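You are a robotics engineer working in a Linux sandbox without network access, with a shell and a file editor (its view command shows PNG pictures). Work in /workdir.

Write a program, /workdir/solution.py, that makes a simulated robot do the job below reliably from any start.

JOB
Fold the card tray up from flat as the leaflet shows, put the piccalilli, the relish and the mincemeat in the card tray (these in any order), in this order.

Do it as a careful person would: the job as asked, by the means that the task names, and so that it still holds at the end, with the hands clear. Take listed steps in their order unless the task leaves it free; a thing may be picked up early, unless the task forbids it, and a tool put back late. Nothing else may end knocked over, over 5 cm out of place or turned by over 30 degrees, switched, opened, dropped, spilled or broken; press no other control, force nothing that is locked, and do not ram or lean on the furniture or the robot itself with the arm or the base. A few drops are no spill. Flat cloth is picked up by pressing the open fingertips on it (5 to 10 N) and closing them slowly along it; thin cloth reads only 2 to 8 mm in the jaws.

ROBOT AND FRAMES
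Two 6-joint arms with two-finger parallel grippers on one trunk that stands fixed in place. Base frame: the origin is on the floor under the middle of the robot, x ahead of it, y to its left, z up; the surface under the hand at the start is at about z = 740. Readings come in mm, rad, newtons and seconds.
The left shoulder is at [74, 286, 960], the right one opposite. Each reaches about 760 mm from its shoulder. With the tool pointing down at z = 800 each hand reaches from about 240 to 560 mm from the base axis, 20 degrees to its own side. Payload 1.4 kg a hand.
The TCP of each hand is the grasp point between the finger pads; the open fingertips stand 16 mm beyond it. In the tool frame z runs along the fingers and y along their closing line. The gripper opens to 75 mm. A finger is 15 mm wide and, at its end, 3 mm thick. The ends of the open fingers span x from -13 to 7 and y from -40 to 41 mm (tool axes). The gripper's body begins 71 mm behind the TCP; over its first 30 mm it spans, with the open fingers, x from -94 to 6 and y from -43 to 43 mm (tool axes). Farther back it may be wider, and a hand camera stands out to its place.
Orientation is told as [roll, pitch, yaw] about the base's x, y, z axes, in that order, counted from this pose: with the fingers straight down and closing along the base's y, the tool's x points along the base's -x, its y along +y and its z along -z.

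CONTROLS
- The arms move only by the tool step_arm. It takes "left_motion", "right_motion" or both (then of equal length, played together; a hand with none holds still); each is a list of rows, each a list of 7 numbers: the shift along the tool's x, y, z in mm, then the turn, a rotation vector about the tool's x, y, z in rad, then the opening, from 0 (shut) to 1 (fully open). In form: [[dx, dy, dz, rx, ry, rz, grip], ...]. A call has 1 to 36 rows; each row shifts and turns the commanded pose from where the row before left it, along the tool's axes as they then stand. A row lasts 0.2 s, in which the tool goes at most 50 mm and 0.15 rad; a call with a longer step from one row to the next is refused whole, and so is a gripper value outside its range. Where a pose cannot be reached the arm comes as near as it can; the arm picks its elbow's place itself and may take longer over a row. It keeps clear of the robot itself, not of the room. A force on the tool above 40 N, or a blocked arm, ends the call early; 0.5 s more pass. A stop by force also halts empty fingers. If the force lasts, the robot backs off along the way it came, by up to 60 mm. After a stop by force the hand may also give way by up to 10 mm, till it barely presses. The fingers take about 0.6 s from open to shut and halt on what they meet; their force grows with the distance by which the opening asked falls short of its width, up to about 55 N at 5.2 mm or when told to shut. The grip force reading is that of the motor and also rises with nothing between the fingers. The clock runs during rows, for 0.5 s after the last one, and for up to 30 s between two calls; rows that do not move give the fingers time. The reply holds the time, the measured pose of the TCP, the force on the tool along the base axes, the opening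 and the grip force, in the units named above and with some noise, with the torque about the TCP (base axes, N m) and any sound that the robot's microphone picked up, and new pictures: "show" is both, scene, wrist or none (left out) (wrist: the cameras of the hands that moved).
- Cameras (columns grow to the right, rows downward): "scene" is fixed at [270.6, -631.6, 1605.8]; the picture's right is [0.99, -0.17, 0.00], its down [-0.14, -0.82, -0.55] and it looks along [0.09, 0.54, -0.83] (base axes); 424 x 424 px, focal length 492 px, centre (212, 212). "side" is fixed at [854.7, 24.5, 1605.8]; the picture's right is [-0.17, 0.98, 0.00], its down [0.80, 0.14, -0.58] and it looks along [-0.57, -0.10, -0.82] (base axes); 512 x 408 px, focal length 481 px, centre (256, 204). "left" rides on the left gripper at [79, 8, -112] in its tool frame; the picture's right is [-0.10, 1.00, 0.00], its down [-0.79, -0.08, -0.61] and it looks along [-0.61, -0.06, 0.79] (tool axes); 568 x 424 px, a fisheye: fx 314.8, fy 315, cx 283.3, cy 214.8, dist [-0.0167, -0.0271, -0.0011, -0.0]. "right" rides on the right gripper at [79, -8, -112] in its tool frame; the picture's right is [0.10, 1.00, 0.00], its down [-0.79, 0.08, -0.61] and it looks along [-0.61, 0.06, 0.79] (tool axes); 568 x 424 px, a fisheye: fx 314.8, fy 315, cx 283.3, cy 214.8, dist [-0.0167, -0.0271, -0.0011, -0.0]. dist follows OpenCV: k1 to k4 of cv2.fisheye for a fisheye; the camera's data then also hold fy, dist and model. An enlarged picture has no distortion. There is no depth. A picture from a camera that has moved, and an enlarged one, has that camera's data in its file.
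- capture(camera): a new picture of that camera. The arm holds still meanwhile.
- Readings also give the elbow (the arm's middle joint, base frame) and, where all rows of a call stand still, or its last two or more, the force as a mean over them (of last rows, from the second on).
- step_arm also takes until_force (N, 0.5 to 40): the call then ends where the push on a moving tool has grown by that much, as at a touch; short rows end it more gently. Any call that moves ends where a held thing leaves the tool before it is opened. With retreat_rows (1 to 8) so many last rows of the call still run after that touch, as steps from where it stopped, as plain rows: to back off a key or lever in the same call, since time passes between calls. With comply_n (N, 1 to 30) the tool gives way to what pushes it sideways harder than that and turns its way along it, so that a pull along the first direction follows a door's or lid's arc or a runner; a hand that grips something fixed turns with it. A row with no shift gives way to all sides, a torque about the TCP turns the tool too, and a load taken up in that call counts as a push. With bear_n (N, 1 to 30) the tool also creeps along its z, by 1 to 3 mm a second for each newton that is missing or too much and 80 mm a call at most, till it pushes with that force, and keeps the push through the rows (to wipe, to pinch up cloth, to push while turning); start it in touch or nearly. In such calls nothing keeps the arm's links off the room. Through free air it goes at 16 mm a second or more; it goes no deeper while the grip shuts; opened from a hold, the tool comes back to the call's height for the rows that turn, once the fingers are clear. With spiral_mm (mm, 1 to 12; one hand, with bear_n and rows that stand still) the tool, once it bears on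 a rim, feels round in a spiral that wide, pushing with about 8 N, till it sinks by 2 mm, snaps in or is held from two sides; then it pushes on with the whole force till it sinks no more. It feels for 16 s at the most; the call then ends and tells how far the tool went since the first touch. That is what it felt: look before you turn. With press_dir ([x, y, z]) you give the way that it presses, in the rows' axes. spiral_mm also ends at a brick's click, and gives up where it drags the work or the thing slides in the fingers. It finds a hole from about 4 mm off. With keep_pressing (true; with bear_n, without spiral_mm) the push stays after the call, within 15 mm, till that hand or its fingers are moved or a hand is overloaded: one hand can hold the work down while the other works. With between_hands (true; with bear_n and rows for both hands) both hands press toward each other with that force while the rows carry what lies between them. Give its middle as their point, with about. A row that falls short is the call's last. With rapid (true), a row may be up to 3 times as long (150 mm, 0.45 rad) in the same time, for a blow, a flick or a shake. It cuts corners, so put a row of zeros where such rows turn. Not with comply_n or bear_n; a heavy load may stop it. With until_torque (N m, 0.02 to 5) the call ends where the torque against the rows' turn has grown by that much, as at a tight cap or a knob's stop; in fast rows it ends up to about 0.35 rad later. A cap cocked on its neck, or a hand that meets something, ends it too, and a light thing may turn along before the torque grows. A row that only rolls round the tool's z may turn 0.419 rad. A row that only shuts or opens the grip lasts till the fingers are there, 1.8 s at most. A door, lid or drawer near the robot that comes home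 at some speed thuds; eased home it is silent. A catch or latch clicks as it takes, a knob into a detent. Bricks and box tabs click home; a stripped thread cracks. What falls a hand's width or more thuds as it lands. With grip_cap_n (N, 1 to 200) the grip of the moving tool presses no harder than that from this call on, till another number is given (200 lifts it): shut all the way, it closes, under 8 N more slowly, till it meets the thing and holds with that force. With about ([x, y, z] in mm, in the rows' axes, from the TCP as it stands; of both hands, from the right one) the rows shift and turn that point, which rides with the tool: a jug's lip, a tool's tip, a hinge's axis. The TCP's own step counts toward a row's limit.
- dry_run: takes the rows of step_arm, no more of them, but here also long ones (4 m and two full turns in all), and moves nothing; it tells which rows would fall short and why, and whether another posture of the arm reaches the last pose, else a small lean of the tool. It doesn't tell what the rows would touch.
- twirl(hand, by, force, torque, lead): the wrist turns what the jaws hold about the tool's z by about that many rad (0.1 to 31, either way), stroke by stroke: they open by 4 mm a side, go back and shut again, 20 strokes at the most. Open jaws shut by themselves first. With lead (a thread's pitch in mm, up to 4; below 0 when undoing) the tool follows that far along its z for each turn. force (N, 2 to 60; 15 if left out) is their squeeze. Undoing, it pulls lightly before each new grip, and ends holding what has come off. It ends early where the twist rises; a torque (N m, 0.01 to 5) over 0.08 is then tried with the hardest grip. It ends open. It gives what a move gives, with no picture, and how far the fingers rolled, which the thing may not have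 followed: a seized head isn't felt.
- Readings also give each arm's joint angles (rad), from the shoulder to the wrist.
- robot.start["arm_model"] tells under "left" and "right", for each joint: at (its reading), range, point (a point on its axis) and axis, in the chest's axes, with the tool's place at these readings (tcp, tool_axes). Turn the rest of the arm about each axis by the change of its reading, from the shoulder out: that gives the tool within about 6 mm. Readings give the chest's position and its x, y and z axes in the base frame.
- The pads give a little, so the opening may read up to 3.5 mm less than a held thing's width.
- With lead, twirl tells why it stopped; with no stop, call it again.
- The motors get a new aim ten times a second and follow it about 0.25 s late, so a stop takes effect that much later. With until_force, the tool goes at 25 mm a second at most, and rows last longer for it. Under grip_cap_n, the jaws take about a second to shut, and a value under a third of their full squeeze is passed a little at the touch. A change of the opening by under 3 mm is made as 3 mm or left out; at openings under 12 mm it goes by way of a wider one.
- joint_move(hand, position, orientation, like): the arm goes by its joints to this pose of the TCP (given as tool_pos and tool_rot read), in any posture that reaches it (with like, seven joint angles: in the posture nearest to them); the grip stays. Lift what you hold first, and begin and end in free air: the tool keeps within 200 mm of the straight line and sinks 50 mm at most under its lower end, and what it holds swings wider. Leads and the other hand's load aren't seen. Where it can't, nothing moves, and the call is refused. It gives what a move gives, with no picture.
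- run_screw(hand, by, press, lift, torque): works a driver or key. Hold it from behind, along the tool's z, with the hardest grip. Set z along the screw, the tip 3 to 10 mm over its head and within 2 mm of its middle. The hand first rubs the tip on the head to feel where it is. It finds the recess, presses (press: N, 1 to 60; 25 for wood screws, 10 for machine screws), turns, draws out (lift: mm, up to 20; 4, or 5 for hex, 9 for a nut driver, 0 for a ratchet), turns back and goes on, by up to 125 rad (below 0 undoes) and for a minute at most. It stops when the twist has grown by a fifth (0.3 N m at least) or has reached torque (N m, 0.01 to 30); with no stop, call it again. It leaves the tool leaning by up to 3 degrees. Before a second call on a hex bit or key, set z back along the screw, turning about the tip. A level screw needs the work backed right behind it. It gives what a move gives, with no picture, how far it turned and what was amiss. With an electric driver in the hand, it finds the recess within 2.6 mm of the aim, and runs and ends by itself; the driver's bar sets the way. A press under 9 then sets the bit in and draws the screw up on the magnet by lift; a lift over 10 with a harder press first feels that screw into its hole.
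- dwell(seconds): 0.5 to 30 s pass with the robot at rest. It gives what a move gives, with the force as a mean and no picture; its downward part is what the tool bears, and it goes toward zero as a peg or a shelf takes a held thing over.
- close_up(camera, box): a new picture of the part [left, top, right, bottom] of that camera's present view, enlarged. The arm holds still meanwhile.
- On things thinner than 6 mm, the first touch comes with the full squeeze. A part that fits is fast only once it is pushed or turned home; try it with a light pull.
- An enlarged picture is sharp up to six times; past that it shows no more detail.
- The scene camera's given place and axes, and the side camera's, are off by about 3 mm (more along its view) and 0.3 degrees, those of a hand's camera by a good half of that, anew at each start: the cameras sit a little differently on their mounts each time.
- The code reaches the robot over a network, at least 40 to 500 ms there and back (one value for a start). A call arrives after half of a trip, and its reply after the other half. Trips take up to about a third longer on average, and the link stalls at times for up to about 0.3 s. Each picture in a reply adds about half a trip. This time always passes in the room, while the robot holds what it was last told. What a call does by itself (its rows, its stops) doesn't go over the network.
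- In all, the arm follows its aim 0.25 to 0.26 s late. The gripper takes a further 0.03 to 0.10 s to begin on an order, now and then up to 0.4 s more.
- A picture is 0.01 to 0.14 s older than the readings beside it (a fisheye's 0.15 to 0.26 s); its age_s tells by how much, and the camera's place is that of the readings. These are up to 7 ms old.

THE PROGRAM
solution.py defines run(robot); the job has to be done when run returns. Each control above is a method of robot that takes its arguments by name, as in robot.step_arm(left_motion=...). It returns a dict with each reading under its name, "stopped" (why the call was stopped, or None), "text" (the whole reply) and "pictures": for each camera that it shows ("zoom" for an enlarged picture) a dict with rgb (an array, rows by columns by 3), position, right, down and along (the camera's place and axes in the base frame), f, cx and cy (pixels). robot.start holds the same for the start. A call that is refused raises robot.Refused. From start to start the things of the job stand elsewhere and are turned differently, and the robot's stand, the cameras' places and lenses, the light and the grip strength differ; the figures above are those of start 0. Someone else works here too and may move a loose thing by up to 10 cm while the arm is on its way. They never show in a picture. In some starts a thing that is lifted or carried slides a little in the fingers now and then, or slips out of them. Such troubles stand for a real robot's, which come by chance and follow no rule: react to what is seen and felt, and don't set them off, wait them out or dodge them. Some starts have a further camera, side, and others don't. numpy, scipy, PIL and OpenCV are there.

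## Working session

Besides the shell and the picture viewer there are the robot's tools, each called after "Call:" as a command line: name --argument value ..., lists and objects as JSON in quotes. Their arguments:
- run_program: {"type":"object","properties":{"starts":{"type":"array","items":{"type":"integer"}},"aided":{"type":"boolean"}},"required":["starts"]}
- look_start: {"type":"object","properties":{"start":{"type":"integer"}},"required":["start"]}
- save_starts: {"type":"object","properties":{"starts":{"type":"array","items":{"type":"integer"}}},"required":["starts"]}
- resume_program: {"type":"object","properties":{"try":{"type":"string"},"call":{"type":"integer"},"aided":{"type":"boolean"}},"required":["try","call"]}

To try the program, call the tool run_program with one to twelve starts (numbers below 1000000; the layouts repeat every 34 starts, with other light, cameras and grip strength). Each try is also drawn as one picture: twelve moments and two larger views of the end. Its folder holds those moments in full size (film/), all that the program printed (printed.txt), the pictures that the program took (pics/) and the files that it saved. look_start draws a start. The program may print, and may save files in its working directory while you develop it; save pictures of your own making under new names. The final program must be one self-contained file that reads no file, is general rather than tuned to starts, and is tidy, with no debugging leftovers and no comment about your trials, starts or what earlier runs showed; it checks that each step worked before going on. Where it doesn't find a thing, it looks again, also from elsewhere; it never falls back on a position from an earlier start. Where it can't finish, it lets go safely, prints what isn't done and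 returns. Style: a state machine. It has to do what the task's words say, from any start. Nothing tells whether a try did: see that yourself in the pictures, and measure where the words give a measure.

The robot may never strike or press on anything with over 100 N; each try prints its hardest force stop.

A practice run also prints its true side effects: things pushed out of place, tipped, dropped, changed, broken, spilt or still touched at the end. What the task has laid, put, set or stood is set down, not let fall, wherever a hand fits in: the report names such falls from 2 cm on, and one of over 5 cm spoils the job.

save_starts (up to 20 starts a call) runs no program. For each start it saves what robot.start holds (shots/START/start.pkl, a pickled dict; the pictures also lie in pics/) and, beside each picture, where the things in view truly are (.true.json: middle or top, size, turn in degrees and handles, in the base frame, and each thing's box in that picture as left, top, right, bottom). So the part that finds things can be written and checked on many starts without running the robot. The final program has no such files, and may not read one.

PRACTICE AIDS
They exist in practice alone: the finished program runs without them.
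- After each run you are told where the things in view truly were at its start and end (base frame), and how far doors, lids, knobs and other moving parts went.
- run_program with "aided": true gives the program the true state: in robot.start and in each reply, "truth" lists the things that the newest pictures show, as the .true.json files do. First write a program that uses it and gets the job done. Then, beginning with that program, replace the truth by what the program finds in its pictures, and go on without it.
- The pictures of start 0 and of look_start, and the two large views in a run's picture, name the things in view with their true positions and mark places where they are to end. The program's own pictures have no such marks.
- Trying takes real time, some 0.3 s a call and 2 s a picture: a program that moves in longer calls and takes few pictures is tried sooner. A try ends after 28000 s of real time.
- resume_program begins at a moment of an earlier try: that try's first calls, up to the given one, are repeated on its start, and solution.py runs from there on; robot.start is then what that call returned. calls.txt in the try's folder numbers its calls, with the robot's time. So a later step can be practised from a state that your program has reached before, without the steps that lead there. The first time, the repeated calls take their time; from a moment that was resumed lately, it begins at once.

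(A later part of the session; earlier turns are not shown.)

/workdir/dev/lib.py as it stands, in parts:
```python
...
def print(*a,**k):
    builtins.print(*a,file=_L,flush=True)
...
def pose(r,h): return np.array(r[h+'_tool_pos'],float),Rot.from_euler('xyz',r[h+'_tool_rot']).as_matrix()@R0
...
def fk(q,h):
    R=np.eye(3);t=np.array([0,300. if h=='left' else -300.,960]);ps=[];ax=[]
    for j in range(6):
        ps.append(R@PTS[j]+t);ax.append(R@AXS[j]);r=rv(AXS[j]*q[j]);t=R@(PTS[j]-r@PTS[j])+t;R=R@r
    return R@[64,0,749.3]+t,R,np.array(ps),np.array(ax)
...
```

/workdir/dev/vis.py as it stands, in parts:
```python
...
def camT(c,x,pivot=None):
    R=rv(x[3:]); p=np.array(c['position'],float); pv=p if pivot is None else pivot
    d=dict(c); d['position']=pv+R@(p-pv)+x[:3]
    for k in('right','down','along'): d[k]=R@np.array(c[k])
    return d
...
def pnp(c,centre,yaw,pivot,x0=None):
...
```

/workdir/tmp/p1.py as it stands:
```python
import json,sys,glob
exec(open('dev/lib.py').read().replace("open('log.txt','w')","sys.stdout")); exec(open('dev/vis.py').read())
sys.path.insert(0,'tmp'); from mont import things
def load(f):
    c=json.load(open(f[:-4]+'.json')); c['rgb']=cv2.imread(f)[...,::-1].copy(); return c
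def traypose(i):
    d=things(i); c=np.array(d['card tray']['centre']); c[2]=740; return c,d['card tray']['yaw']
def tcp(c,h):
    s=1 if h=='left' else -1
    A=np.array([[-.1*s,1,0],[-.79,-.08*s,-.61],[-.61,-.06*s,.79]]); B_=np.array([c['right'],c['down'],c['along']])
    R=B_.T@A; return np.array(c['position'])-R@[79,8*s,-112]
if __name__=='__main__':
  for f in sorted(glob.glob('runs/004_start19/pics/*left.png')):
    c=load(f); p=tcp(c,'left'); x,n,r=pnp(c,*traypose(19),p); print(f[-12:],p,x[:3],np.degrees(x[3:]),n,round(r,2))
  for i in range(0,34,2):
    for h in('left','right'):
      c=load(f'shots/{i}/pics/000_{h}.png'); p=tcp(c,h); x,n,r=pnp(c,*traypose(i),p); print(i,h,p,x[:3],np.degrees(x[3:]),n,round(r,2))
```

```bash
cd /workdir; cat > tmp/p2.py <<'E'
import sys
exec(open('tmp/p1.py').read().split("if __name__")[0])
def qof(r,h):
    a=np.array(r[h+'_joint angles']); s=-1 if h=='left' else 1
    return np.array([s*a[0],a[1],a[3],a[4],s*(a[5]-np.pi/2),s*a[6]])
def camR(c): return np.array([c['right'],c['down'],c['along']]).T
for run,st in(('006_start16',16),('006_start2',2)):
    truth,data=pickle.load(open(f'runs/{run}/cal.pkl','rb'))
    C,yaw=traypose(st)
    for h in('left','right'):
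        D=[];x=None;prev=None
        for hh,r,c in data:
            if hh!=h: continue
            p,R=pose(r,h); q=qof(r,h); P,Q,ps,ax=fk(q,h)
            x,n,res=pnp(c,C,yaw,p)
            Rc=R.T@camR(c); pc=R.T@(c['position']-p)
            if res<.4 and n>70: D.append((q,p,R,x,np.sign(q-prev) if prev is not None else q*0,pc,Rc,P-p))
            prev=q
        print(run,h,len(D),'fk-read',np.mean([d[7] for d in D],0),np.std([d[7] for d in D],0),'cam',np.round(np.mean([d[5] for d in D],0),2).tolist(),np.std([d[5] for d in D],0),np.round(np.mean([d[6] for d in D],0),4).tolist())
        def design(d,kind):
            q,p,R,x,sg=d[:5]; P,Q,ps,ax=fk(q,h); J=np.vstack([np.cross(ax,P-ps).T,ax.T])
            cols=[J]
            T=np.zeros((6,6)); T[:3,:3]=R; T[3:,3:]=R; T[:3,3:]=np.cross(R.T,p-(p+R@d[5])).T; cols.append(T)
            W=np.zeros((6,3)); W[0,0]=W[1,1]=1; W[5,2]=1; W[:3,2]=np.cross([0,0,1],p-C); cols.append(W)
            pri=[.03]*6+[2]*3+[.003]*3+[.5,.5,.008]
            if 'g' in kind:
                com=[(ps[1]+ps[2])/2,(ps[2]+ps[3])/2,ps[4],P-Q@[44,0,110]]; ms=[1.5,1,.8,.8]; first=[1,2,3,5]
                tau=np.array([sum(np.cross(c-ps[j],[0,0,-9.8*m])@ax[j]/1000 for c,m,f in zip(com,ms,first) if j<=f) for j in range(6)])
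                cols.append(J*tau); pri+=[.02]*6
                if 's' in kind: cols.append(J*np.tanh(tau/.05)); pri+=[.01]*6
            if 'b' in kind: cols.append(J*sg); pri+=[.01]*6
            if 'k' in kind: cols.append(J*(q-[0,.6,1.6,.8,0,0])); pri+=[.02]*6
            return np.hstack(cols),np.array(pri)
        for kind in('','g','b','k','gs','gb','gbs','gbsk'):
            w=np.array([1,1,1,200,200,200])/.5
            A=np.vstack([design(d,kind)[0]*w[:,None] for d in D]); pri=design(D[0],kind)[1]; y=np.concatenate([d[3]*w for d in D])
            th=np.linalg.lstsq(np.vstack([A,np.diag(1/pri)]),np.r_[y,pri*0],rcond=None)[0]
            e=(y-A@th).reshape(-1,6)/w
            print(' ',kind.ljust(4),'rms',np.round(e[:,:3].std(0),2).tolist(),np.round(np.degrees(e[:,3:].std(0)),2).tolist(),'off',np.degrees(th[:6]),'cam',th[6:9],np.degrees(th[15:]) if kind in('gb','gbsk') else '')
E
python3 tmp/p2.py
```

```text
006_start16 left 24 fk-read [ 0.  0. -0.] [0.3 0.3 0.2] cam [78.57, 7.95, -111.74] [0.4 0.3 0.2] [[-0.0974, -0.7866, -0.6098], [0.9952, -0.0768, -0.0599], [0.0003, -0.6127, 0.7903]]
       rms [1.17, 1.28, 1.61] [0.21, 0.24, 0.16] off [-1.4  0.2  0.3 -5.1  1.1  2.4] cam [ 1.2 -0.8 -0. ] 
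  g    rms [1.21, 1.21, 1.18] [0.16, 0.36, 0.16] off [-1.4 -2.1  0.3 -5.3  1.1  2.4] cam [ 0.4 -0.9  2.7] 
  b    rms [1.15, 0.98, 1.6] [0.22, 0.26, 0.15] off [-1.4  0.1  0.6 -5.3  1.1  2.4] cam [ 1.1 -0.8 -0.2] 
  k    rms [1.18, 0.97, 1.47] [0.17, 0.38, 0.17] off [-1.  -1.4  2.3 -5.7  1.1  2.5] cam [ 0.3 -0.8  1.9] 
  gs   rms [1.25, 1.2, 1.15] [0.17, 0.35, 0.16] off [-1.4 -1.9  0.4 -5.3  1.1  2.4] cam [ 0.5 -0.9  2.6] 
  gb   rms [1.18, 1.03, 1.16] [0.18, 0.35, 0.15] off [-1.4 -2.1  0.8 -5.3  1.1  2.4] cam [ 0.5 -0.8  2.3] [-0.   0.1  0.1  0.3  1.7 -0.  -0.1 -0.1 -0.1  0.  -0.   0. ]
  gbs  rms [1.19, 1.01, 1.15] [0.18, 0.35, 0.15] off [-1.4 -1.9  0.8 -5.4  1.1  2.4] cam [ 0.5 -0.8  2.3] 
  gbsk rms [0.97, 0.89, 1.45] [0.18, 0.38, 0.14] off [-0.7 -0.2  2.  -5.8  1.1  2.4] cam [ 0.8 -0.7  1.9] [ 0.  -0.1 -0.   0.2  0.2  0.  -0.  -0.   0.2  0.1  0.1  0.  -0.1 -0.1 -0.   0.  -0.  -0.   1.   0.9 -1.2 -0.9 -0.4 -0.2]
006_start16 right 23 fk-read [-0.  -0.  -0.1] [0.2 0.2 0.2] cam [79.61, -8.53, -112.5] [1.  0.9 0.4] [[0.0976, -0.7867, -0.6096], [0.9952, 0.0777, 0.0591], [0.0008, -0.6125, 0.7905]]
       rms [0.81, 2.26, 1.62] [0.19, 0.38, 0.13] off [-0.6  1.  -0.3  4.1  1.4  0.4] cam [ 3.5  0.7 -2.1] 
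  g    rms [0.85, 2.37, 1.04] [0.18, 0.29, 0.13] off [-0.5  2.3 -2.   4.5  1.5  0.4] cam [ 3.5  0.8 -0.1] 
  b    rms [0.84, 2.16, 1.6] [0.18, 0.36, 0.19] off [-0.5  1.3 -0.9  4.4  1.4  0.4] cam [ 3.4  0.6 -1.5] 
  k    rms [0.67, 1.53, 1.32] [0.22, 0.34, 0.46] off [ 0.3  2.3 -2.6  5.2  1.5  0.4] cam [ 3.1  0.4 -1.5] 
  gs   rms [0.84, 2.3, 1.02] [0.2, 0.28, 0.14] off [-0.5  2.1 -1.8  4.5  1.5  0.4] cam [3.5 0.8 0.1] 
  gb   rms [0.88, 2.11, 1.1] [0.21, 0.32, 0.22] off [-0.5  2.8 -2.8  4.6  1.5  0.3] cam [ 3.4  0.8 -0.2] [-0.  -0.1  0.2  0.7 -0.4 -0.  -0.2 -0.   0.   0.  -0.2 -0.1]
  gbs  rms [0.87, 2.09, 1.09] [0.22, 0.31, 0.21] off [-0.5  2.5 -2.4  4.6  1.5  0.3] cam [ 3.4  0.7 -0. ] 
  gbsk rms [0.83, 1.44, 1.07] [0.2, 0.31, 0.45] off [ 0.4  2.8 -4.6  5.   1.5  0.5] cam [3.1 0.4 0.2] [-0.  -0.1  0.4  0.7 -0.3  0.  -0.   0.3 -0.5  0.1  0.3 -0.  -0.  -0.  -0.   0.  -0.  -0.2 -1.8  0.2  1.   0.7  0.6  0.1]
006_start2 left 23 fk-read [-0.  -0.   0.1] [0.3 0.3 0.3] cam [78.56, 7.86, -111.76] [0.3 0.4 0.2] [[-0.0975, -0.7871, -0.6091], [0.9952, -0.0773, -0.0593], [-0.0004, -0.6119, 0.7909]]
       rms [1.56, 3.31, 2.74] [2.43, 0.31, 0.71] off [ 1.4  1.8 -1.3  6.  -0.8  0.4] cam [ 2.  -0.2 -1.2] 
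  g    rms [1.27, 3.33, 2.76] [2.41, 0.36, 0.72] off [ 1.4  3.  -4.1  6.  -0.8  0.6] cam [ 2.2 -0.2 -2.1] 
  b    rms [1.62, 3.35, 2.74] [2.39, 0.35, 0.7] off [ 1.4  2.  -1.4  6.  -0.8  0.4] cam [ 2.1 -0.2 -1.9] 
  k    rms [1.39, 3.23, 2.73] [2.44, 0.36, 0.71] off [ 1.1  2.9 -2.5  6.2 -0.8  0.4] cam [ 2.5 -0.2 -3.2] 
  gs   rms [1.24, 3.58, 2.77] [2.34, 0.41, 0.72] off [ 1.4  2.9 -4.   6.1 -0.8  0.6] cam [ 2.2 -0.3 -2.2] 
  gb   rms [1.32, 3.36, 2.74] [2.4, 0.39, 0.69] off [ 1.4  2.9 -4.1  6.  -0.8  0.5] cam [ 2.3 -0.3 -2.2] [ 0.  -0.1  0.4  0.1 -1.4 -0.  -0.   0.   0.1  0.1  0.2 -0.1]
  gbs  rms [1.37, 3.63, 2.74] [2.31, 0.46, 0.7] off [ 1.4  2.7 -4.1  6.1 -0.8  0.5] cam [ 2.1 -0.3 -2. ] 
  gbsk rms [1.16, 3.64, 2.69] [2.28, 0.46, 0.68] off [ 1.1  4.3 -4.5  5.  -0.8  0.4] cam [ 2.5 -0.2 -1.7] [-0.  -0.2  0.4  3.1 -0.3 -0.  -0.   0.5 -0.5 -0.3 -1.  -0.   0.1 -0.   0.   0.   0.2 -0.2 -0.4  2.2  2.   4.2 -2.3 -0.1]
006_start2 right 24 fk-read [-0.  -0.1 -0. ] [0.2 0.2 0.3] cam [79.77, -8.18, -112.54] [0.7 1.1 0.4] [[0.0974, -0.7867, -0.6096], [0.9952, 0.0769, 0.0597], [-0.0001, -0.6126, 0.7904]]
       rms [1.39, 1.15, 1.66] [0.25, 0.33, 0.23] off [ 0.9 -0.8  2.1 -4.9 -0.1  0.2] cam [ 1.2 -1.2 -5. ] 
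  g    rms [1.25, 1.25, 1.56] [0.25, 0.28, 0.23] off [ 0.9 -2.4  1.1 -4.8 -0.1  0.3] cam [ 0.7 -1.4 -2.7] 
  b    rms [1.35, 1.14, 1.65] [0.23, 0.29, 0.21] off [ 0.9 -0.9  2.1 -4.9 -0.2  0.2] cam [ 1.1 -1.3 -4.6] 
  k    rms [1.19, 1.11, 1.69] [0.22, 0.26, 0.22] off [ 0.4 -2.1  3.7 -5.1 -0.1  0.2] cam [ 0.9 -1.4 -3.8] 
  gs   rms [1.19, 1.24, 1.54] [0.25, 0.29, 0.24] off [ 0.9 -2.1  1.1 -4.8 -0.1  0.3] cam [ 0.7 -1.4 -2.9] 
  gb   rms [1.28, 1.22, 1.38] [0.25, 0.29, 0.21] off [ 0.9 -2.9  1.9 -4.8 -0.1  0.3] cam [ 0.7 -1.4 -2.8] [-0.   0.2  0.1  0.3  1.  -0.   0.  -0.1 -0.  -0.  -0.1 -0.1]
  gbs  rms [1.22, 1.22, 1.37] [0.25, 0.3, 0.21] off [ 0.9 -2.6  1.7 -4.9 -0.1  0.3] cam [ 0.7 -1.4 -2.8] 
  gbsk rms [1.22, 1.06, 1.45] [0.21, 0.27, 0.21] off [ 0.4 -2.9  3.7 -5.  -0.1  0.2] cam [ 0.8 -1.4 -3.7] [-0.   0.1 -0.1 -0.2  0.2  0.   0.  -0.3  0.4  0.1  0.1  0.  -0.  -0.1  0.   0.1 -0.1 -0.1  1.  -0.9 -1.4 -1.4  0.2 -0.1]
```

```bash
cd /workdir; cat > tmp/p3.py <<'E'
import sys
exec(open('tmp/p2.py').read().split("for run,st")[0])
for i in (0,1,2,16):
    s=pickle.load(open(f'shots/{i}/start.pkl','rb'))
    for h in('left','right'):
        p,R=pose(s,h);c=s['pictures'][h]; print(i,h,np.round(R.T@(c['position']-p),2).tolist())
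for run,st,h in(('006_start2',2,'left'),('006_start16',16,'right')):
    truth,data=pickle.load(open(f'runs/{run}/cal.pkl','rb'))
    C,yaw=traypose(st)
    prev=None
    for hh,r,c in data:
            if hh!=h: continue
            p,R=pose(r,h); q=qof(r,h); P,Q,ps,ax=fk(q,h)
            x,n,res=pnp(c,C,yaw,p)
            J=np.vstack([np.cross(ax,P-ps).T,ax.T])
            com=P-Q@[44,0,110]
            tau=np.array([np.cross(com-ps[j],[0,0,-9.8])@ax[j]/1000 for j in range(6)])
            print(np.degrees(q).round(),'dq',np.degrees(np.linalg.solve(J,x)),n,round(res,2),np.round(tau[3:],2).tolist(),R.T@(c['position']-p))
E
python3 tmp/p3.py
```

```text
0 left [78.54, 8.3, -112.16]
0 right [77.76, -8.68, -112.54]
1 left [79.93, 7.66, -111.96]
1 right [78.72, -6.53, -112.52]
2 left [78.51, 7.33, -111.74]
2 right [79.8, -8.93, -112.44]
16 left [78.11, 7.83, -111.81]
16 right [79.58, -9.37, -112.49]
[-34.  46.  68.  76. -10. -35.] dq [ 1.2  5.  -8.3  8.8 -1.8  1.6] 125 0.18 [-0.21, 0.1, -0.0] [  78.3    7.7 -112. ]
[-31.  31.  80.  66. -19. -14.] dq [-13.5 -14.6  25.2 -13.1 -19.9 -14.5] 77 0.43 [0.06, 0.18, 0.0] [  78.5    7.8 -111.6]
[-51.  61.  50.  71. -35. -17.] dq [ 1.1  4.9 -8.2  8.1 -2.   2. ] 136 0.15 [-0.03, 0.32, 0.0] [  78.4    8.  -111.5]
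[-37.  48.  67.  64.  31.  14.] dq [ 1.2  5.3 -8.5 10.2 -1.9  2. ] 126 0.14 [0.02, -0.28, 0.0] [  78.4    8.5 -112. ]
[-47.  42.  68.  52. -13.  23.] dq [ 1.8  3.9 -5.9  8.  -0.6  2.2] 135 0.09 [0.4, 0.12, 0.0] [  78.7    8.3 -111.9]
[-29.  22. 106.  50.   9.  56.] dq [ 8.8 -1.   3.9 -1.6  9.6  5.7] 80 0.23 [0.05, -0.09, -0.0] [  78.6    8.3 -111.9]
[-44.   7. 122.  24.  -6.  60.] dq [ 2.2  3.6 -3.4  5.8 -0.1  2.7] 166 0.14 [0.58, 0.06, -0.0] [  79.     8.  -111.5]
[-37.  19. 108.  34.  12.  81.] dq [ 1.8  4.4 -5.6  8.4 -0.6  2.4] 155 0.1 [0.41, -0.11, -0.0] [  79.3    8.2 -111.8]
[-59.  32.  96.  34. -15.  64.] dq [ 2.   2.9 -3.6  6.6 -0.6  2.9] 135 0.17 [0.41, 0.13, -0.0] [  78.9    8.1 -111.7]
[-46.  64.  42.  78. -19.  56.] dq [  1.3   7.6 -12.   11.7  -1.5   2.1] 80 0.11 [-0.07, 0.18, -0.0] [  79.     8.2 -111.7]
[-46.  47.  78.  71. -22.  37.] dq [ 1.7  4.4 -7.2  8.  -1.7  2.5] 87 0.11 [-0.34, 0.2, 0.0] [  78.6    8.6 -111.9]
[-35.  18. 116.  24. -16.  36.] dq [ 1.6  3.8 -4.5  6.4 -0.4  2.2] 122 0.13 [0.48, 0.14, 0.0] [  78.9    7.8 -111.6]
[-39.  37.  90.  59. -13.  12.] dq [ 1.7  4.4 -6.8  8.1 -1.6  2.2] 78 0.16 [-0.13, 0.13, -0.0] [  78.2    8.1 -111.9]
[-37.  49.  65.  78.  -8.  -4.] dq [ 1.   5.3 -8.9  9.3 -2.1  1.6] 152 0.13 [-0.26, 0.07, -0.0] [  78.1    7.9 -111.9]
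[-31.  55.  63.  75.  29. -11.] dq [  1.    6.8 -11.6  12.1  -2.2   1.9] 93 0.13 [-0.27, -0.26, 0.0] [  78.1    7.9 -112.1]
[-16.  30.  83.  64.  18. -18.] dq [ 0.4  5.  -7.3  8.6 -1.8  1. ] 190 0.15 [0.06, -0.17, 0.0] [  78.2    7.9 -111.7]
[-31.  19. 115.  28.  14. -52.] dq [ 1.4  4.  -4.7  7.5 -1.2  2.2] 177 0.13 [0.4, -0.13, 0.0] [  78.3    7.8 -111.7]
[-29.  10. 116.  36.   6. -65.] dq [ 1.2  4.2 -4.4  6.7 -1.2  2. ] 169 0.12 [0.38, -0.06, 0.0] [  78.4    7.3 -111.8]
[ -54.   22.  107.   29.  -17. -103.] dq [ 2.1  2.7 -2.5  5.5 -0.6  3. ] 146 0.09 [0.48, 0.15, -0.0] [  78.8    7.3 -111.6]
[-16.  28. 108.  13.  17. -91.] dq [ 0.4  4.5 -6.4  9.1 -1.4  0.8] 79 0.16 [0.64, -0.14, -0.0] [  78.8    7.5 -111.5]
[-16.  18. 115.  34.  18. -78.] dq [ 0.5  4.7 -5.9  8.1 -1.4  1.1] 114 0.1 [0.27, -0.17, -0.0] [  78.7    7.4 -112. ]
[-33.  29. 101.  29. -10. -72.] dq [ 1.1  3.9 -5.4  7.8 -1.   1.6] 105 0.14 [0.45, 0.09, -0.0] [  78.7    7.2 -111.4]
[-30.  47.  66.  63.  12. -51.] dq [ 0.7  4.7 -7.5  9.  -2.   1.4] 171 0.18 [0.1, -0.12, -0.0] [  78.3    7.2 -111.6]
[-44.  47.  75.  46.  23. -47.] dq [ 1.5  4.1 -6.2  9.3 -1.7  2.3] 134 0.13 [0.27, -0.21, -0.0] [  78.1    7.8 -111.9]
[11. 28. 87. 64. -1. 10.] dq [ 0.7  3.1 -4.2  5.4  1.4  0.8] 193 0.14 [0.03, 0.01, -0.0] [  79.2   -9.4 -112.3]
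[23. 35. 90. 49.  3.  6.] dq [ 0.   3.3 -4.8  6.1  1.4  0.2] 156 0.2 [0.14, -0.03, -0.0] [  79.9   -9.4 -112.4]
[ 24.  32.  89.  71.   2. -10.] dq [-0.2  3.3 -4.7  5.5  1.6  0.1] 125 0.12 [-0.26, -0.02, -0.0] [  80.4   -8.7 -112.1]
[ 33.  38.  72.  54.  15. -20.] dq [-0.8  3.  -4.2  5.6  1.  -0.5] 117 0.14 [0.35, -0.14, -0.0] [  80.4   -8.5 -112.4]
[ 20.  28. 101.  46.   4. -48.] dq [-0.5  3.9 -5.6  7.   0.9 -0.2] 109 0.18 [0.12, -0.04, 0.0] [  80.9   -8.  -112.4]
[ 34.  30.  97.  53.  19. -52.] dq [ -8.2 -28.4  47.4 -43.5  -8.5 -15.2] 53 0.86 [-0.01, -0.18, 0.0] [  80.6   -7.2 -112.1]
[ 35.  24. 101.  46.  -6. -67.] dq [-1.9  3.1 -4.   6.1  1.  -1.8] 127 0.14 [0.19, 0.06, 0.0] [  80.5   -7.2 -112.7]
[ 37.  17. 119.  33.   7. -83.] dq [-1.9  3.8 -5.   6.6  0.7 -1.6] 125 0.19 [0.24, -0.07, -0.0] [  80.4   -6.5 -112.6]
[ 45.  39.  77.  70.  12. -74.] dq [-1.6  3.3 -5.3  6.2  1.7 -1.6] 134 0.18 [-0.12, -0.11, 0.0] [  79.9   -6.7 -111.9]
[ 13.  27.  99.  74.  -8. -91.] dq [-0.4  4.2 -5.9  6.5  1.4 -0.1] 161 0.16 [-0.43, 0.07, 0.0] [  80.4   -7.  -112.4]
[ 23.  34.  86.  72.  17. -61.] dq [-0.5  3.3 -5.2  5.9  1.4 -0.2] 87 0.2 [-0.25, -0.16, -0.0] [  80.6   -7.5 -111.7]
[ 34.  55.  51.  69.  -0. -35.] dq [-1.1  5.  -8.5  8.5  1.1 -1. ] 122 0.14 [0.11, 0.0, 0.0] [  80.8   -8.2 -112.4]
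[ 10.  47.  69.  68.   7. -41.] dq [ 0.3  4.3 -7.3  7.5  1.   0.5] 173 0.16 [-0.1, -0.07, -0.0] [  80.6   -8.5 -112.4]
[39. 31. 92. 45. -6.  6.] dq [-0.8  3.1 -4.   5.9  1.6 -0.7] 133 0.12 [0.27, 0.05, 0.0] [  80.2   -8.7 -112.9]
[28. 27. 89. 45. -9. 12.] dq [-0.9  3.3 -3.9  5.6  0.9 -0.7] 137 0.14 [0.42, 0.08, -0.0] [  79.8   -8.9 -113. ]
[  9.  36.  92.  72. -26.   5.] dq [ 0.7  3.1 -5.   5.7  1.4  0.9] 117 0.16 [-0.43, 0.22, 0.0] [  79.8   -9.6 -112.8]
[ -9.  20. 113.  47. -23.   9.] dq [ 1.6  3.  -3.5  4.5  1.1  2. ] 192 0.13 [0.02, 0.21, 0.0] [  79.    -9.1 -113.1]
[  7.  -7. 141.  18. -12.  45.] dq [ 1.3  4.5 -2.3  2.5  1.9  1.5] 143 0.14 [0.61, 0.1, 0.0] [  78.4   -8.8 -113.4]
[ 20.  33.  94.  66. -30.  69.] dq [-0.2  4.  -6.3  7.   1.8  0. ] 119 0.12 [-0.27, 0.27, -0.0] [  78.2   -9.3 -113. ]
[ 40.   9. 130.  23.  20. 107.] dq [-1.3  3.7 -2.9  3.4  1.1 -1.6] 127 0.11 [0.38, -0.18, -0.0] [  77.6   -8.9 -112.3]
[ 17.  25. 104.  40.  14.  76.] dq [ 0.5  4.1 -5.4  6.4  1.5  0.8] 97 0.15 [0.24, -0.13, 0.0] [  77.9   -9.  -112. ]
[14. 26. 91. 56. 10. 54.] dq [ 0.7  4.1 -5.6  6.5  1.3  0.8] 101 0.11 [0.17, -0.09, 0.0] [  78.2   -9.3 -112.2]
[18. 37. 84. 79. -4. 37.] dq [ 0.3  3.7 -5.7  6.1  1.6  0.6] 160 0.19 [-0.45, 0.04, 0.0] [  78.7   -9.4 -112.3]
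[19. 38. 75. 74.  1. 20.] dq [ 0.3  3.8 -5.7  6.1  1.5  0.6] 180 0.21 [-0.15, -0.01, 0.0] [  79.3   -9.7 -112.6]
```

```bash
cd /workdir; cat > tmp/p4.py <<'E'
import sys
exec(open('tmp/p2.py').read().split("for run,st")[0])
for run,st in(('006_start16',16),('006_start2',2)):
    truth,data=pickle.load(open(f'runs/{run}/cal.pkl','rb'))
    C,yaw=traypose(st)
    for h in('left','right'):
        D=[];x=None;prev=None
        s=1 if h=='left' else -1
        M=np.array([[-0.0975*s, -0.7867, -0.6096], [0.9952, -0.077*s, -0.0597*s], [0, -0.6125, 0.7904]]); M=Rot.from_matrix(M).as_matrix(); pc=np.array([79,8*s,-112.])
        for hh,r,c in data:
            if hh!=h: continue
            p,R=pose(r,h); q=qof(r,h); P,Q,ps,ax=fk(q,h)
            c=dict(c); c['position']=p+R@pc; c['right'],c['down'],c['along']=(R@M).T
            x,n,res=pnp(c,C,yaw,p)
            if res<.22 and n>84: D.append((q,p,R,x,np.sign(q-prev) if prev is not None else q*0,pc))
            prev=q
        print(run,h,len(D))
        def design(d,kind):
            q,p,R,x,sg=d[:5]; P,Q,ps,ax=fk(q,h); J=np.vstack([np.cross(ax,P-ps).T,ax.T])
            cols=[J]
            T=np.zeros((6,6)); T[:3,:3]=R; T[3:,3:]=R; T[:3,3:]=np.cross(R.T,p-(p+R@d[5])).T; cols.append(T)
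            W=np.eye(6); W[:3,3:]=np.cross(np.eye(3),p-C).T; cols.append(W)
            pri=[.05]*6+[2]*3+[.003]*3+[30,30,30,.001,.001,.008]
            if 'r' in kind: pri[-3:]=[.03]*3
            if 'c' in kind: pri[6:12]=[20]*3+[.05]*3
            if 'g' in kind:
                com=[(ps[1]+ps[2])/2,(ps[2]+ps[3])/2,ps[4],P-Q@[44,0,110]]; ms=[1.5,1,.8,.8]; first=[1,2,3,5]
                tau=np.array([sum(np.cross(c-ps[j],[0,0,-9.8*m])@ax[j]/1000 for c,m,f in zip(com,ms,first) if j<=f) for j in range(6)])
                cols.append(J*tau); pri+=[.02]*6
                if 's' in kind: cols.append(J*np.tanh(tau/.05)); pri+=[.01]*6
            if 'b' in kind: cols.append(J*sg); pri+=[.01]*6
            if 'k' in kind: cols.append(J*(q-[0,.6,1.6,.8,0,0])); pri+=[.02]*6
            return np.hstack(cols),np.array(pri)
        for kind in('','r','c','g','b','k','gs','gbs'):
            w=np.array([1,1,1,300,300,300])/.5
            A=np.vstack([design(d,kind)[0]*w[:,None] for d in D]); pri=design(D[0],kind)[1]; y=np.concatenate([d[3]*w for d in D])
            th=np.linalg.lstsq(np.vstack([A,np.diag(1/pri)]),np.r_[y,pri*0],rcond=None)[0]
            e=(y-A@th).reshape(-1,6)/w; e=np.sqrt((e**2).mean(0))
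            print(' ',kind.ljust(4),np.round(e[:3],2).tolist(),np.round(np.degrees(e[3:]),2).tolist(),'off',np.degrees(th[:6]),'cam',th[6:9],np.degrees(th[9:12]),'base',th[12:15],np.round(np.degrees(th[18:]),2).tolist() if kind in('gs','g') else '')
E
python3 tmp/p4.py
```

```text
006_start16 left 22
       [0.85, 1.17, 0.93] [0.18, 0.22, 0.14] off [ 0.1  0.7 -0.8 -4.8  1.4  2.3] cam [ 0.8 -1.2  0.5] [-0.1 -0.2  0. ] base [-20.8   3.4  -1.4] 
  r    [0.84, 1.15, 0.81] [0.17, 0.23, 0.14] off [ 0.4  0.4 -0.8 -4.8  1.6  2.3] cam [ 0.8 -1.   0.5] [-0.1 -0.1  0. ] base [-22.4   3.1  -4. ] 
  c    [0.85, 1.17, 0.93] [0.18, 0.22, 0.14] off [ 0.1  0.7 -0.8 -4.8  1.4  0.7] cam [0.6 2.3 0.5] [-0.1 -0.2  1.7] base [-20.8   3.4  -1.4] 
  g    [0.76, 1.08, 0.89] [0.11, 0.19, 0.14] off [ 0.1  0.3 -1.6 -5.   1.4  2.4] cam [ 0.6 -1.2  2.4] [-0.  -0.1  0. ] base [-20.8   2.8   0.8] [0.0, 0.02, 0.18, 0.28, 1.39, 0.0]
  b    [0.61, 0.88, 0.89] [0.18, 0.21, 0.11] off [ 0.   0.9 -1.1 -4.8  1.3  2.3] cam [ 0.9 -1.1  0. ] [-0.1 -0.2  0. ] base [-21.3   4.1  -1.4] 
  k    [0.88, 0.93, 0.93] [0.12, 0.18, 0.14] off [-0.2  0.5 -0.9 -4.5  1.3  2.3] cam [ 0.4 -1.2  1.2] [-0.  -0.1  0. ] base [-20.9   3.2  -1.7] 
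  gs   [0.78, 1.08, 0.87] [0.12, 0.18, 0.14] off [ 0.2  0.4 -1.5 -5.1  1.4  2.4] cam [ 0.6 -1.2  2.4] [-0.  -0.1  0. ] base [-20.8   2.8   1.1] [-0.0, 0.02, 0.18, 0.2, 1.34, 0.0, 0.0, 0.01, -0.06, 0.09, 0.01, 0.0]
  gbs  [0.59, 0.82, 0.83] [0.12, 0.17, 0.12] off [ 0.1  0.7 -1.7 -5.   1.3  2.4] cam [ 0.7 -1.1  1.7] [-0.  -0.1  0. ] base [-21.4   3.7   1. ] 
006_start16 right 23
       [0.52, 1.38, 0.91] [0.18, 0.37, 0.15] off [ 0.2 -0.5  0.8  4.6  1.3  0.4] cam [ 3.5  1.1 -4.5] [-0.1 -0.2 -0. ] base [22.4  2.6 -6.8] 
  r    [0.48, 1.33, 0.92] [0.14, 0.37, 0.15] off [0.1 0.1 0.7 4.7 1.2 0.5] cam [ 3.5  1.  -4.4] [-0.  -0.2 -0. ] base [23.6  3.6 -3.3] 
  c    [0.52, 1.38, 0.91] [0.18, 0.37, 0.15] off [ 0.2 -0.5  0.8  4.6  1.3  0.9] cam [ 3.4  0.1 -4.6] [-0.1 -0.2 -0.5] base [22.4  2.6 -6.8] 
  g    [0.63, 1.29, 0.77] [0.15, 0.25, 0.14] off [ 0.3 -1.5  1.7  5.   1.4  0.6] cam [ 3.5  0.9 -1.8] [-0.1 -0.2 -0. ] base [22.8  2.5 -7.2] [0.0, 0.07, -0.25, 1.04, 0.73, 0.0]
  b    [0.58, 1.3, 0.89] [0.16, 0.35, 0.13] off [ 0.3 -0.4  0.8  4.5  1.3  0.5] cam [ 3.4  1.  -3.8] [-0.  -0.2 -0. ] base [22.1  2.4 -5.2] 
  k    [0.65, 1.22, 0.65] [0.14, 0.24, 0.14] off [ 0.3 -1.2  0.6  5.8  1.5  0.5] cam [ 3.2  0.8 -1.9] [-0.2 -0.2 -0. ] base [23.2  3.2 -8.7] 
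  gs   [0.62, 1.25, 0.77] [0.14, 0.25, 0.15] off [ 0.4 -1.5  1.7  5.   1.5  0.6] cam [ 3.5  0.9 -1.7] [-0.1 -0.2 -0. ] base [22.7  2.4 -7.3] [-0.0, 0.07, -0.26, 1.07, -1.19, -0.0, 0.0, -0.06, 0.07, -0.0, 0.26, 0.0]
  gbs  [0.65, 1.21, 0.76] [0.14, 0.25, 0.12] off [ 0.4 -1.4  1.8  5.   1.5  0.6] cam [ 3.5  0.9 -1.8] [-0.1 -0.2 -0. ] base [22.4  2.4 -7.1] 
006_start2 left 19
       [0.67, 1.05, 0.68] [0.18, 0.27, 0.14] off [-0.6  0.4 -0.   6.1 -1.5  0. ] cam [ 0.4  0.8 -3.7] [-0.  -0.3 -0. ] base [24.4 -0.4 -5.2] 
  r    [0.67, 1.06, 0.58] [0.17, 0.28, 0.14] off [-0.2  0.5 -0.   6.2 -1.3 -0. ] cam [ 0.4  0.9 -3.7] [-0.  -0.3 -0. ] base [22.6 -2.9 -4.4] 
  c    [0.67, 1.05, 0.68] [0.18, 0.27, 0.14] off [-0.6  0.4 -0.   6.1 -1.5 -0.1] cam [ 0.4  1.2 -3.8] [-0.  -0.3  0.1] base [24.4 -0.4 -5.3] 
  g    [0.54, 0.85, 0.6] [0.1, 0.27, 0.13] off [-0.6 -0.6  0.2  6.7 -1.5 -0. ] cam [ 0.3  0.9 -2.3] [-0.  -0.2 -0. ] base [24.5 -0.5 -8.2] [-0.0, 0.06, -0.13, 0.73, 0.81, -0.0]
  b    [0.75, 0.92, 0.61] [0.17, 0.25, 0.14] off [-0.6  0.4 -0.2  6.3 -1.5  0. ] cam [ 0.4  0.9 -3.8] [-0.  -0.3 -0. ] base [24.1 -0.3 -5.9] 
  k    [0.53, 0.84, 0.58] [0.11, 0.25, 0.13] off [-0.8 -0.2 -1.1  7.8 -1.5 -0. ] cam [ 0.2  0.9 -2.4] [ 0.  -0.2 -0. ] base [ 24.1  -0.1 -11.7] 
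  gs   [0.62, 0.82, 0.6] [0.1, 0.24, 0.13] off [-0.6 -0.9 -0.3  7.  -1.5  0. ] cam [ 0.3  1.  -2.2] [-0.  -0.2 -0. ] base [ 24.4  -0.6 -10.1] [-0.0, 0.08, -0.08, 1.16, 0.51, 0.0, 0.0, -0.04, -0.01, -0.26, 0.05, 0.0]
  gbs  [0.62, 0.75, 0.55] [0.11, 0.23, 0.13] off [-0.6 -0.7 -0.6  7.1 -1.5 -0. ] cam [ 0.3  1.  -2.5] [-0.  -0.2 -0. ] base [ 24.1  -0.3 -10. ] 
006_start2 right 23
       [1.03, 1.09, 1.05] [0.2, 0.32, 0.14] off [-0.2 -0.1  0.9 -4.4 -0.7  0.2] cam [ 0.9 -1.  -5.6] [-0.1 -0.1  0. ] base [-13.3  -2.2  -0.6] 
  r    [0.98, 1.0, 0.76] [0.16, 0.32, 0.14] off [-0.3  0.7  0.7 -4.3 -1.1  0.2] cam [ 0.9 -1.2 -5.4] [-0.  -0.1  0. ] base [-11.2  -2.2   3.9] 
  c    [1.04, 1.08, 1.05] [0.2, 0.32, 0.14] off [-0.2 -0.1  0.9 -4.4 -0.7  0.1] cam [ 1.  -0.9 -5.8] [-0.1 -0.1  0.1] base [-13.3  -2.1  -0.7] 
  g    [1.03, 1.12, 1.07] [0.16, 0.25, 0.14] off [-0.1 -1.3  0.6 -4.1 -0.6  0.2] cam [ 0.6 -1.1 -3.6] [-0.1 -0.1  0. ] base [-12.4  -1.8  -1.4] [0.0, 0.08, 0.05, 0.54, 0.75, 0.0]
  b    [1.05, 1.03, 1.04] [0.18, 0.28, 0.14] off [-0.2 -0.   0.8 -4.4 -0.7  0.2] cam [ 0.7 -1.2 -4.6] [-0.  -0.1  0. ] base [-13.8  -2.2   0.4] 
  k    [1.03, 1.06, 1.13] [0.16, 0.25, 0.13] off [-0.2 -0.9  1.7 -4.2 -0.6  0.2] cam [ 0.6 -1.2 -4.4] [-0.1 -0.1  0. ] base [-10.8  -0.9  -1.2] 
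  gs   [0.98, 1.12, 1.04] [0.16, 0.24, 0.15] off [-0.1 -0.9  0.5 -4.3 -0.6  0.3] cam [ 0.7 -1.2 -3.6] [-0.1 -0.1  0. ] base [-12.6  -2.2  -0.4] [-0.0, 0.06, 0.08, 0.29, -0.82, 0.0, 0.0, -0.04, 0.02, 0.12, 0.22, -0.0]
  gbs  [0.98, 1.08, 0.94] [0.16, 0.25, 0.14] off [-0.1 -1.1  0.6 -4.2 -0.6  0.3] cam [ 0.6 -1.2 -3.6] [-0.1 -0.1  0. ] base [-12.9  -2.2  -0.9] 
```

```bash
cd /workdir
cat > dev/lib.py <<'E'
import numpy as np, cv2, pickle, builtins
from scipy.spatial.transform import Rotation as Rot
np.set_printoptions(precision=1,suppress=True,linewidth=170)
_L=open('log.txt','w')
def print(*a,**k):
    builtins.print(*a,file=_L,flush=True)
R0=np.diag([-1.,1.,-1.])
A=lambda *x:np.array(x,float)
def rv(v): return cv2.Rodrigues(np.array(v,float))[0]
def rx(d): return rv([np.radians(d),0,0])
def ry(d): return rv([0,np.radians(d),0])
def rz(d): return rv([0,0,np.radians(d)])
def logr(R): return Rot.from_matrix(R).as_rotvec()
def pose(r,h): return np.array(r[h+'_tool_pos'],float),Rot.from_euler('xyz',r[h+'_tool_rot']).as_matrix()@R0
SIDE={'left':1,'right':-1}
LO=np.array([-2.58,-1.536,0.035,-1.536,-1.536,-2.059]);HI=np.array([2.58,2.059,3.054,1.536,1.536,2.059])
FORE=np.hypot(60,245);BEND=np.arctan2(60,245)
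def fk(q,h):
    a,b,c=q[1],q[1]+q[2]-BEND,q[1]+q[2]+q[3]
    r=20+264*np.sin(a)+FORE*np.sin(b)+74*np.sin(c); z=960+264*np.cos(a)+FORE*np.cos(b)+74*np.cos(c)
    R=rv([0,0,q[0]])@rv([0,c,0])@rv([q[4],0,0])@rv([0,0,q[5]])
    return A(60+r*np.cos(q[0]),300*SIDE[h]+r*np.sin(q[0]),z)+R@[44,0,166.3],R
def ik(p,R,h):
    w=p-R@[44,0,166.3]-[60,300*SIDE[h],960]; q0=np.arctan2(w[1],w[0]); M=rv([0,0,-q0])@R
    q4=np.arcsin(np.clip(-M[1,2],-1,1)); c=np.arctan2(M[0,2],M[2,2])%(2*np.pi); q5=np.arctan2(M[1,0],M[1,1])
    r=np.hypot(w[0],w[1])-20-74*np.sin(c); z=w[2]-74*np.cos(c); d=np.hypot(r,z)
    e=np.arccos(np.clip((d*d-264**2-FORE**2)/(2*264*FORE),-1,1)); a=np.arctan2(r,z)-np.arctan2(FORE*np.sin(e),264+FORE*np.cos(e))
    q=A(q0,a,e+BEND,c-a-e-BEND,q4,q5)
    return q,min((q-LO).min(),(HI-q).min(),(264+FORE-d)/100)
def proj(P,c):
    q=(np.asarray(P,float)-np.array(c['position']))@np.array([c['right'],c['down'],c['along']]).T
    if c.get('model')=='fisheye':
        r=np.hypot(q[...,0],q[...,1])+1e-9; t=np.arctan2(r,q[...,2]); k=c['dist']
        d=t*(1+k[0]*t**2+k[1]*t**4+k[2]*t**6+k[3]*t**8)/r
        return np.stack([c['cx']+c['f']*q[...,0]*d,c['cy']+c['fy']*q[...,1]*d],-1)
    return np.stack([c['cx']+c['f']*q[...,0]/q[...,2],c['cy']+c['f']*q[...,1]/q[...,2]],-1)
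def mount(h):
    s=SIDE[h]
    return A(79,8*s,-112),Rot.from_matrix([[-0.0975*s,-0.7867,-0.6096],[0.9952,-0.077*s,-0.0597*s],[0,-0.6125,0.7904]]).as_matrix()
class B:
    def __init__(s,robot,cal=None):
        s.robot=robot; s.r=robot.start; s.cmd={h:pose(s.r,h) for h in SIDE}
        s.g={h:min(1,s.r[h+'_width']/75) for h in SIDE}; s.truth={}; s.th=cal or {h:np.zeros(15) for h in SIDE}
        s.note(s.r); s.C=A(0,0,740); s.T=np.eye(3); s.cams=dict(robot.start['pictures']); s.dz={h:0 for h in SIDE}
    def frame(s):
        t=s.truth['card tray']; s.C=A(*t['centre'][:2],740); s.T=rz(t['yaw']%180-90); s.flip=t['yaw']>0
    def note(s,r):
        if 'left_tool_pos' in r: s.r=r
        for x in r.get('truth') or []: s.truth[x['name']]=x
    def true(s,h,p,R):
        P,Q=fk(ik(p,R,h)[0]+s.th[h][:6],h); return P+s.th[h][6:9]+[0,0,s.dz[h]],Q
    def read(s,h,P,Q):
        q,m=ik(P-s.th[h][6:9]-[0,0,s.dz[h]],Q,h)
        if m<0.02: print('   LIMIT',h,P,np.degrees(q),round(m,2))
        return fk(q-s.th[h][:6],h)
    def now(s,h,tip=(0,0,16),cmd=False):
        P,Q=s.true(h,*(s.cmd[h] if cmd else pose(s.r,h))); return s.T.T@(P+Q@tip-s.C),s.T.T@Q
    def rows(s,h,ways,step):
        """ways: (tip position in tray frame, R in tray frame, grip, min rows, tool point)"""
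        p,R=s.cmd[h]; g=s.g[h]; out=[]; P,Q=s.true(h,p,R)
        for w in ways:
            w=list(w)+[None]*5; tip=A(0,0,16) if w[4] is None else A(*w[4]); G=g if w[2] is None else w[2]
            t0=P+Q@tip; t1=t0 if w[0] is None else s.C+s.T@A(*w[0]); Q1=Q if w[1] is None else s.T@w[1]; a=logr(Q.T@Q1)
            n=int(max(w[3] or 1,np.ceil(np.linalg.norm(t1-t0)/step),np.ceil(np.linalg.norm(a)/.12)))
            for k in range(1,n+1):
                Qk=Q@rv(a*k/n); Pk=t0+(t1-t0)*k/n-Qk@tip; p1,R1=s.read(h,Pk,Qk)
                out.append(([float(x) for x in(*(R.T@(p1-p)),*logr(R.T@R1),g+(G-g)*k/n)],p1,R1)); p,R=p1,R1
            P,Q,g=Pk,Qk,G
        return out
    def go(s,left=None,right=None,step=30,tag='',**kw):
        rows={h:s.rows(h,w,step) for h,w in(('left',left),('right',right)) if w}
        n=max(map(len,rows.values()))
        for h,v in rows.items(): v+=[([0,0,0,0,0,0,v[-1][0][6]],*v[-1][1:])]*(n-len(v))
        for i in range(0,n,36):
            k=dict(kw)
            if i+36<n: k.pop('show',None)
            r=s.robot.step_arm(**{h+'_motion':[x[0] for x in v[i:i+36]] for h,v in rows.items()},**k); s.note(r)
            if r['stopped']: break
        for h,v in rows.items():
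            s.cmd[h]=v[-1][1:]; s.g[h]=v[-1][0][6]
            tip=(left if h=='left' else right)[-1]; tip=tip[4] if len(tip)>4 and tip[4] is not None else (0,0,16)
            p,R=s.now(h,tip); c,Q=s.now(h,tip,cmd=True)
            print(tag,h[0],'p',p,'e',p-c,'ea',round(np.degrees(np.linalg.norm(logr(R@Q.T))),1),'F',s.T.T@r[h+'_wrist_force'],'w',r[h+'_width'],(r['stopped'] or '')[:70])
            if r['stopped'] or 'bear_n' in kw: s.cmd[h]=pose(r,h)
        x=[l for l in r['text'].split('\n') if not l.startswith(('t:','left_','right_','chest','left joints','right joints','stopped'))]
        if x: print('  TEXT',x)
        return r
    def zoom(s,cam='side',at=(0,0,20),half=230,tag=''):
        c=s.cams[cam]; P=s.C+s.T@A(*at); m=proj(P,c); w=half*c['f']/np.linalg.norm(P-c['position']); H,W=c['rgb'].shape[:2]
        r=s.robot.close_up(camera=cam,box=[int(max(0,m[0]-w)),int(max(0,m[1]-w)),int(min(W,m[0]+w)),int(min(H,m[1]+w))]); s.note(r)
        t=s.truth['card tray']
        print('  ==',tag,{''.join(w[0] for w in n.split()[2:]):round(x['now']) for n,x in s.truth.items() if 'now' in x and abs(x['now'])>.5},s.T.T@(t['centre']-s.C),t['yaw'],t['tilt'])
        return r
E
cat > tmp/mkcal.py <<'E'
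import sys
exec(open('tmp/p1.py').read().split("if __name__")[0])
def camof(h,th,p,R,c):
    P,Q=fk(ik(p,R,h)[0]+th[:6],h); P=P+th[6:9]; pc,M=mount(h); c=dict(c)
    c['position']=P+Q@(pc+th[9:12]); c['right'],c['down'],c['along']=(Q@rv(th[12:15])@M).T; return c
for run,st in(('006_start16',16),('006_start2',2)):
    truth,data=pickle.load(open(f'runs/{run}/cal.pkl','rb')); C,yaw=traypose(st); out={}
    for h in SIDE:
        D=[]
        for hh,r,c in data:
            if hh!=h: continue
            p,R=pose(r,h); c=camof(h,np.zeros(15),p,R,c); x,n,res=pnp(c,C,yaw,p)
            if res<.22 and n>84: D.append((p,R,camT(c,x,p)))
        pri=A(*[.05]*6,30,30,30,2,2,2,.003,.003,.003)
        def f(th):
            e=[]
            for p,R,c in D:
                d=camof(h,th,p,R,c); M=lambda c:np.array([c['right'],c['down'],c['along']]).T
                e+=[*(d['position']+150*d['along']-c['position']-150*c['along']),*(250*logr(M(d)@M(c).T))]
            return np.r_[e,th/pri]
        s=least_squares(f,np.zeros(15),x_scale=pri); out[h]=np.round(s.x,4).tolist(); print(np.sqrt((s.fun**2).mean()))
    open(f'dev/cal{st}.py','w').write('CAL={h:np.array(v) for h,v in '+str(out)+'.items()}\n')
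E
python3 tmp/mkcal.py; cat dev/cal16.py
cat > dev/e4.py <<'E'
def run(robot):
    b=B(robot,CAL); b.frame()
    RL=ry(-10)@rz(-90)@R0; RH=rx(25)@ry(10)@rz(0)@R0
    RH=rx(30)@ry(-15)@R0
    b.go(left=[((-120,120,180),RL,1)],right=[((30,-50,150),RH,0.6)])
    b.go(right=[((30,-50,40),RH,0),((30,-50,12),RH,0,3)])
    for z in (8,6,4,2,0,-2,-4,-6,-8,-10): b.go(right=[((30,-50,z),RH,0)],tag=f'z{z}')
    b.zoom('side');b.zoom('scene')
    tip=(0,37.5,16) if (RL@[0,1,0])[0]<0 else (0,-37.5,16)
    RL=ry(-8)@rz(-90)@R0
    b.go(left=[((-115,70,60),RL,1,1,tip),((-115,70,10),RL,1,3,tip)])
    for z in (6,4,2,0,-2,-4): b.go(left=[((-115,70,z),RL,1,1,tip)],tag=f'z{z}')
    b.zoom('side')
    robot.capture(camera='left')
    for x in (-110,-106,-103,-100): b.go(left=[((x,70,-2),RL,1,1,tip)],tag=f'x{x}')
    b.zoom('side'); robot.capture(camera='left')
    for a in (5,10,20,35,50):
        b.go(left=[((-56.5-43*np.cos(np.radians(a)),70,43*np.sin(np.radians(a))),RL,1,3,tip)],tag=f'a{a}'); b.zoom('side')
    robot.capture(camera='left')
E
cat dev/lib.py dev/cal16.py dev/e4.py > solution.py
```

```text
0.929326995486162
1.07014516420947
0.8552307216780779
1.2170279229168848
CAL={h:np.array(v) for h,v in {'left': [0.002, 0.0141, -0.0162, -0.0837, 0.0215, 0.0417, -21.5089, 2.5511, -1.264, 0.8548, -1.4027, 0.5463, -0.0009, -0.0022, 0.0006], 'right': [0.0035, -0.0123, 0.0153, 0.0802, 0.0257, 0.0078, 21.0742, 2.9002, -7.923, 3.4606, 1.2762, -3.7366, -0.0015, -0.003, -0.0004]}.items()}
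```

Call:
run_program --starts '[16]' --aided true

```text
start 16: the program ran to its end; ended at 31 s after 40 calls; force stops 0; side effects: fete tray is still touched; picture: runs/007_start16/film.png
truly, at the start (base frame, mm): card tray middle [423.0, -80.0, 741.0], turned -88.0 degrees; piccalilli middle [611.0, 129.0, 775.0], turned -23.0 degrees; card tray inside top [427.0, -80.0, 743.0], turned -88.0 degrees; relish middle [663.0, -196.0, 775.0], turned 135.0 degrees; mincemeat middle [625.0, 16.0, 775.0], turned 20.0 degrees; card tray right front ear middle [349.0, -217.0, 741.0], turned to 0.0 degrees (shut 90.0, open 0.0); card tray right outer wall middle [428.0, -217.0, 741.0], turned to 0.0 degrees (shut 90.0, open 0.0); card tray right wall top middle [429.0, -244.0, 741.0], turned to -0.0 degrees (shut 90.0, open 0.0); card tray front wall middle [342.0, -83.0, 741.0], turned to -0.0 degrees (shut 90.0, open 0.0); card tray right inner wall middle [431.0, -271.0, 741.0], turned to -0.0 degrees (shut 90.0, open 0.0); card tray right back ear middle [507.0, -211.0, 741.0], turned to -0.0 degrees (shut 90.0, open 0.0); card tray back wall middle [503.0, -76.0, 741.0], turned to -0.0 degrees (shut 90.0, open 0.0); card tray left front ear middle [338.0, 51.0, 741.0], turned to -0.0 degrees (shut 90.0, open 0.0); card tray left outer wall middle [417.0, 58.0, 741.0], turned to 0.0 degrees (shut 90.0, open 0.0); card tray left wall top middle [416.0, 85.0, 741.0], turned to -0.0 degrees (shut 90.0, open 0.0); card tray left inner wall middle [415.0, 112.0, 741.0], turned to -0.0 degrees (shut 90.0, open 0.0)
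truly, at the end (base frame, mm): card tray middle [424.0, -76.0, 741.0], turned -88.0 degrees; piccalilli middle [611.0, 129.0, 775.0], turned -23.0 degrees; card tray inside top [428.0, -76.0, 743.0], turned -88.0 degrees; relish middle [663.0, -196.0, 775.0], turned 135.0 degrees; mincemeat middle [625.0, 16.0, 775.0], turned 20.0 degrees; card tray back wall middle [505.0, -73.0, 742.0], turned to 0.0 degrees (shut 90.0, open 0.0); card tray right outer wall middle [430.0, -214.0, 742.0], turned to 0.0 degrees (shut 90.0, open 0.0); card tray left front ear middle [339.0, 55.0, 742.0], turned to 0.0 degrees (shut 90.0, open 0.0); card tray front wall middle [343.0, -80.0, 742.0], turned to 0.0 degrees (shut 90.0, open 0.0); card tray right back ear middle [509.0, -207.0, 742.0], turned to 0.0 degrees (shut 90.0, open 0.0); card tray left outer wall middle [418.0, 61.0, 742.0], turned to 0.0 degrees (shut 90.0, open 0.0); card tray right wall top middle [431.0, -241.0, 742.0], turned to -0.0 degrees (shut 90.0, open 0.0); card tray left wall top middle [417.0, 88.0, 742.0], turned to -0.0 degrees (shut 90.0, open 0.0); card tray right front ear middle [350.0, -214.0, 742.0], turned to 0.0 degrees (shut 90.0, open 0.0); card tray right inner wall middle [432.0, -268.0, 742.0], turned to -0.0 degrees (shut 90.0, open 0.0); card tray left inner wall middle [416.0, 115.0, 742.0], turned to -0.0 degrees (shut 90.0, open 0.0)
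truly, parts that move: card tray right front ear turns from 90 (shut) to 0 (open) degrees: 0 at the start, 0 to 0 on the way, 0 at the end; card tray right outer wall turns from 90 (shut) to 0 (open) degrees: 0 at the start, 0 to 0 on the way, 0 at the end; card tray right wall top turns from 90 (shut) to 0 (open) degrees: -0 at the start, -0 to -0 on the way, -0 at the end; card tray front wall turns from 90 (shut) to 0 (open) degrees: -0 at the start, -0 to -0 on the way, 0 at the end; card tray right inner wall turns from 90 (shut) to 0 (open) degrees: -0 at the start, -0 to -0 on the way, -0 at the end; card tray right back ear turns from 90 (shut) to 0 (open) degrees: -0 at the start, -0 to -0 on the way, 0 at the end; card tray back wall turns from 90 (shut) to 0 (open) degrees: -0 at the start, -0 to -0 on the way, 0 at the end; card tray left front ear turns from 90 (shut) to 0 (open) degrees: -0 at the start, -0 to -0 on the way, 0 at the end
```

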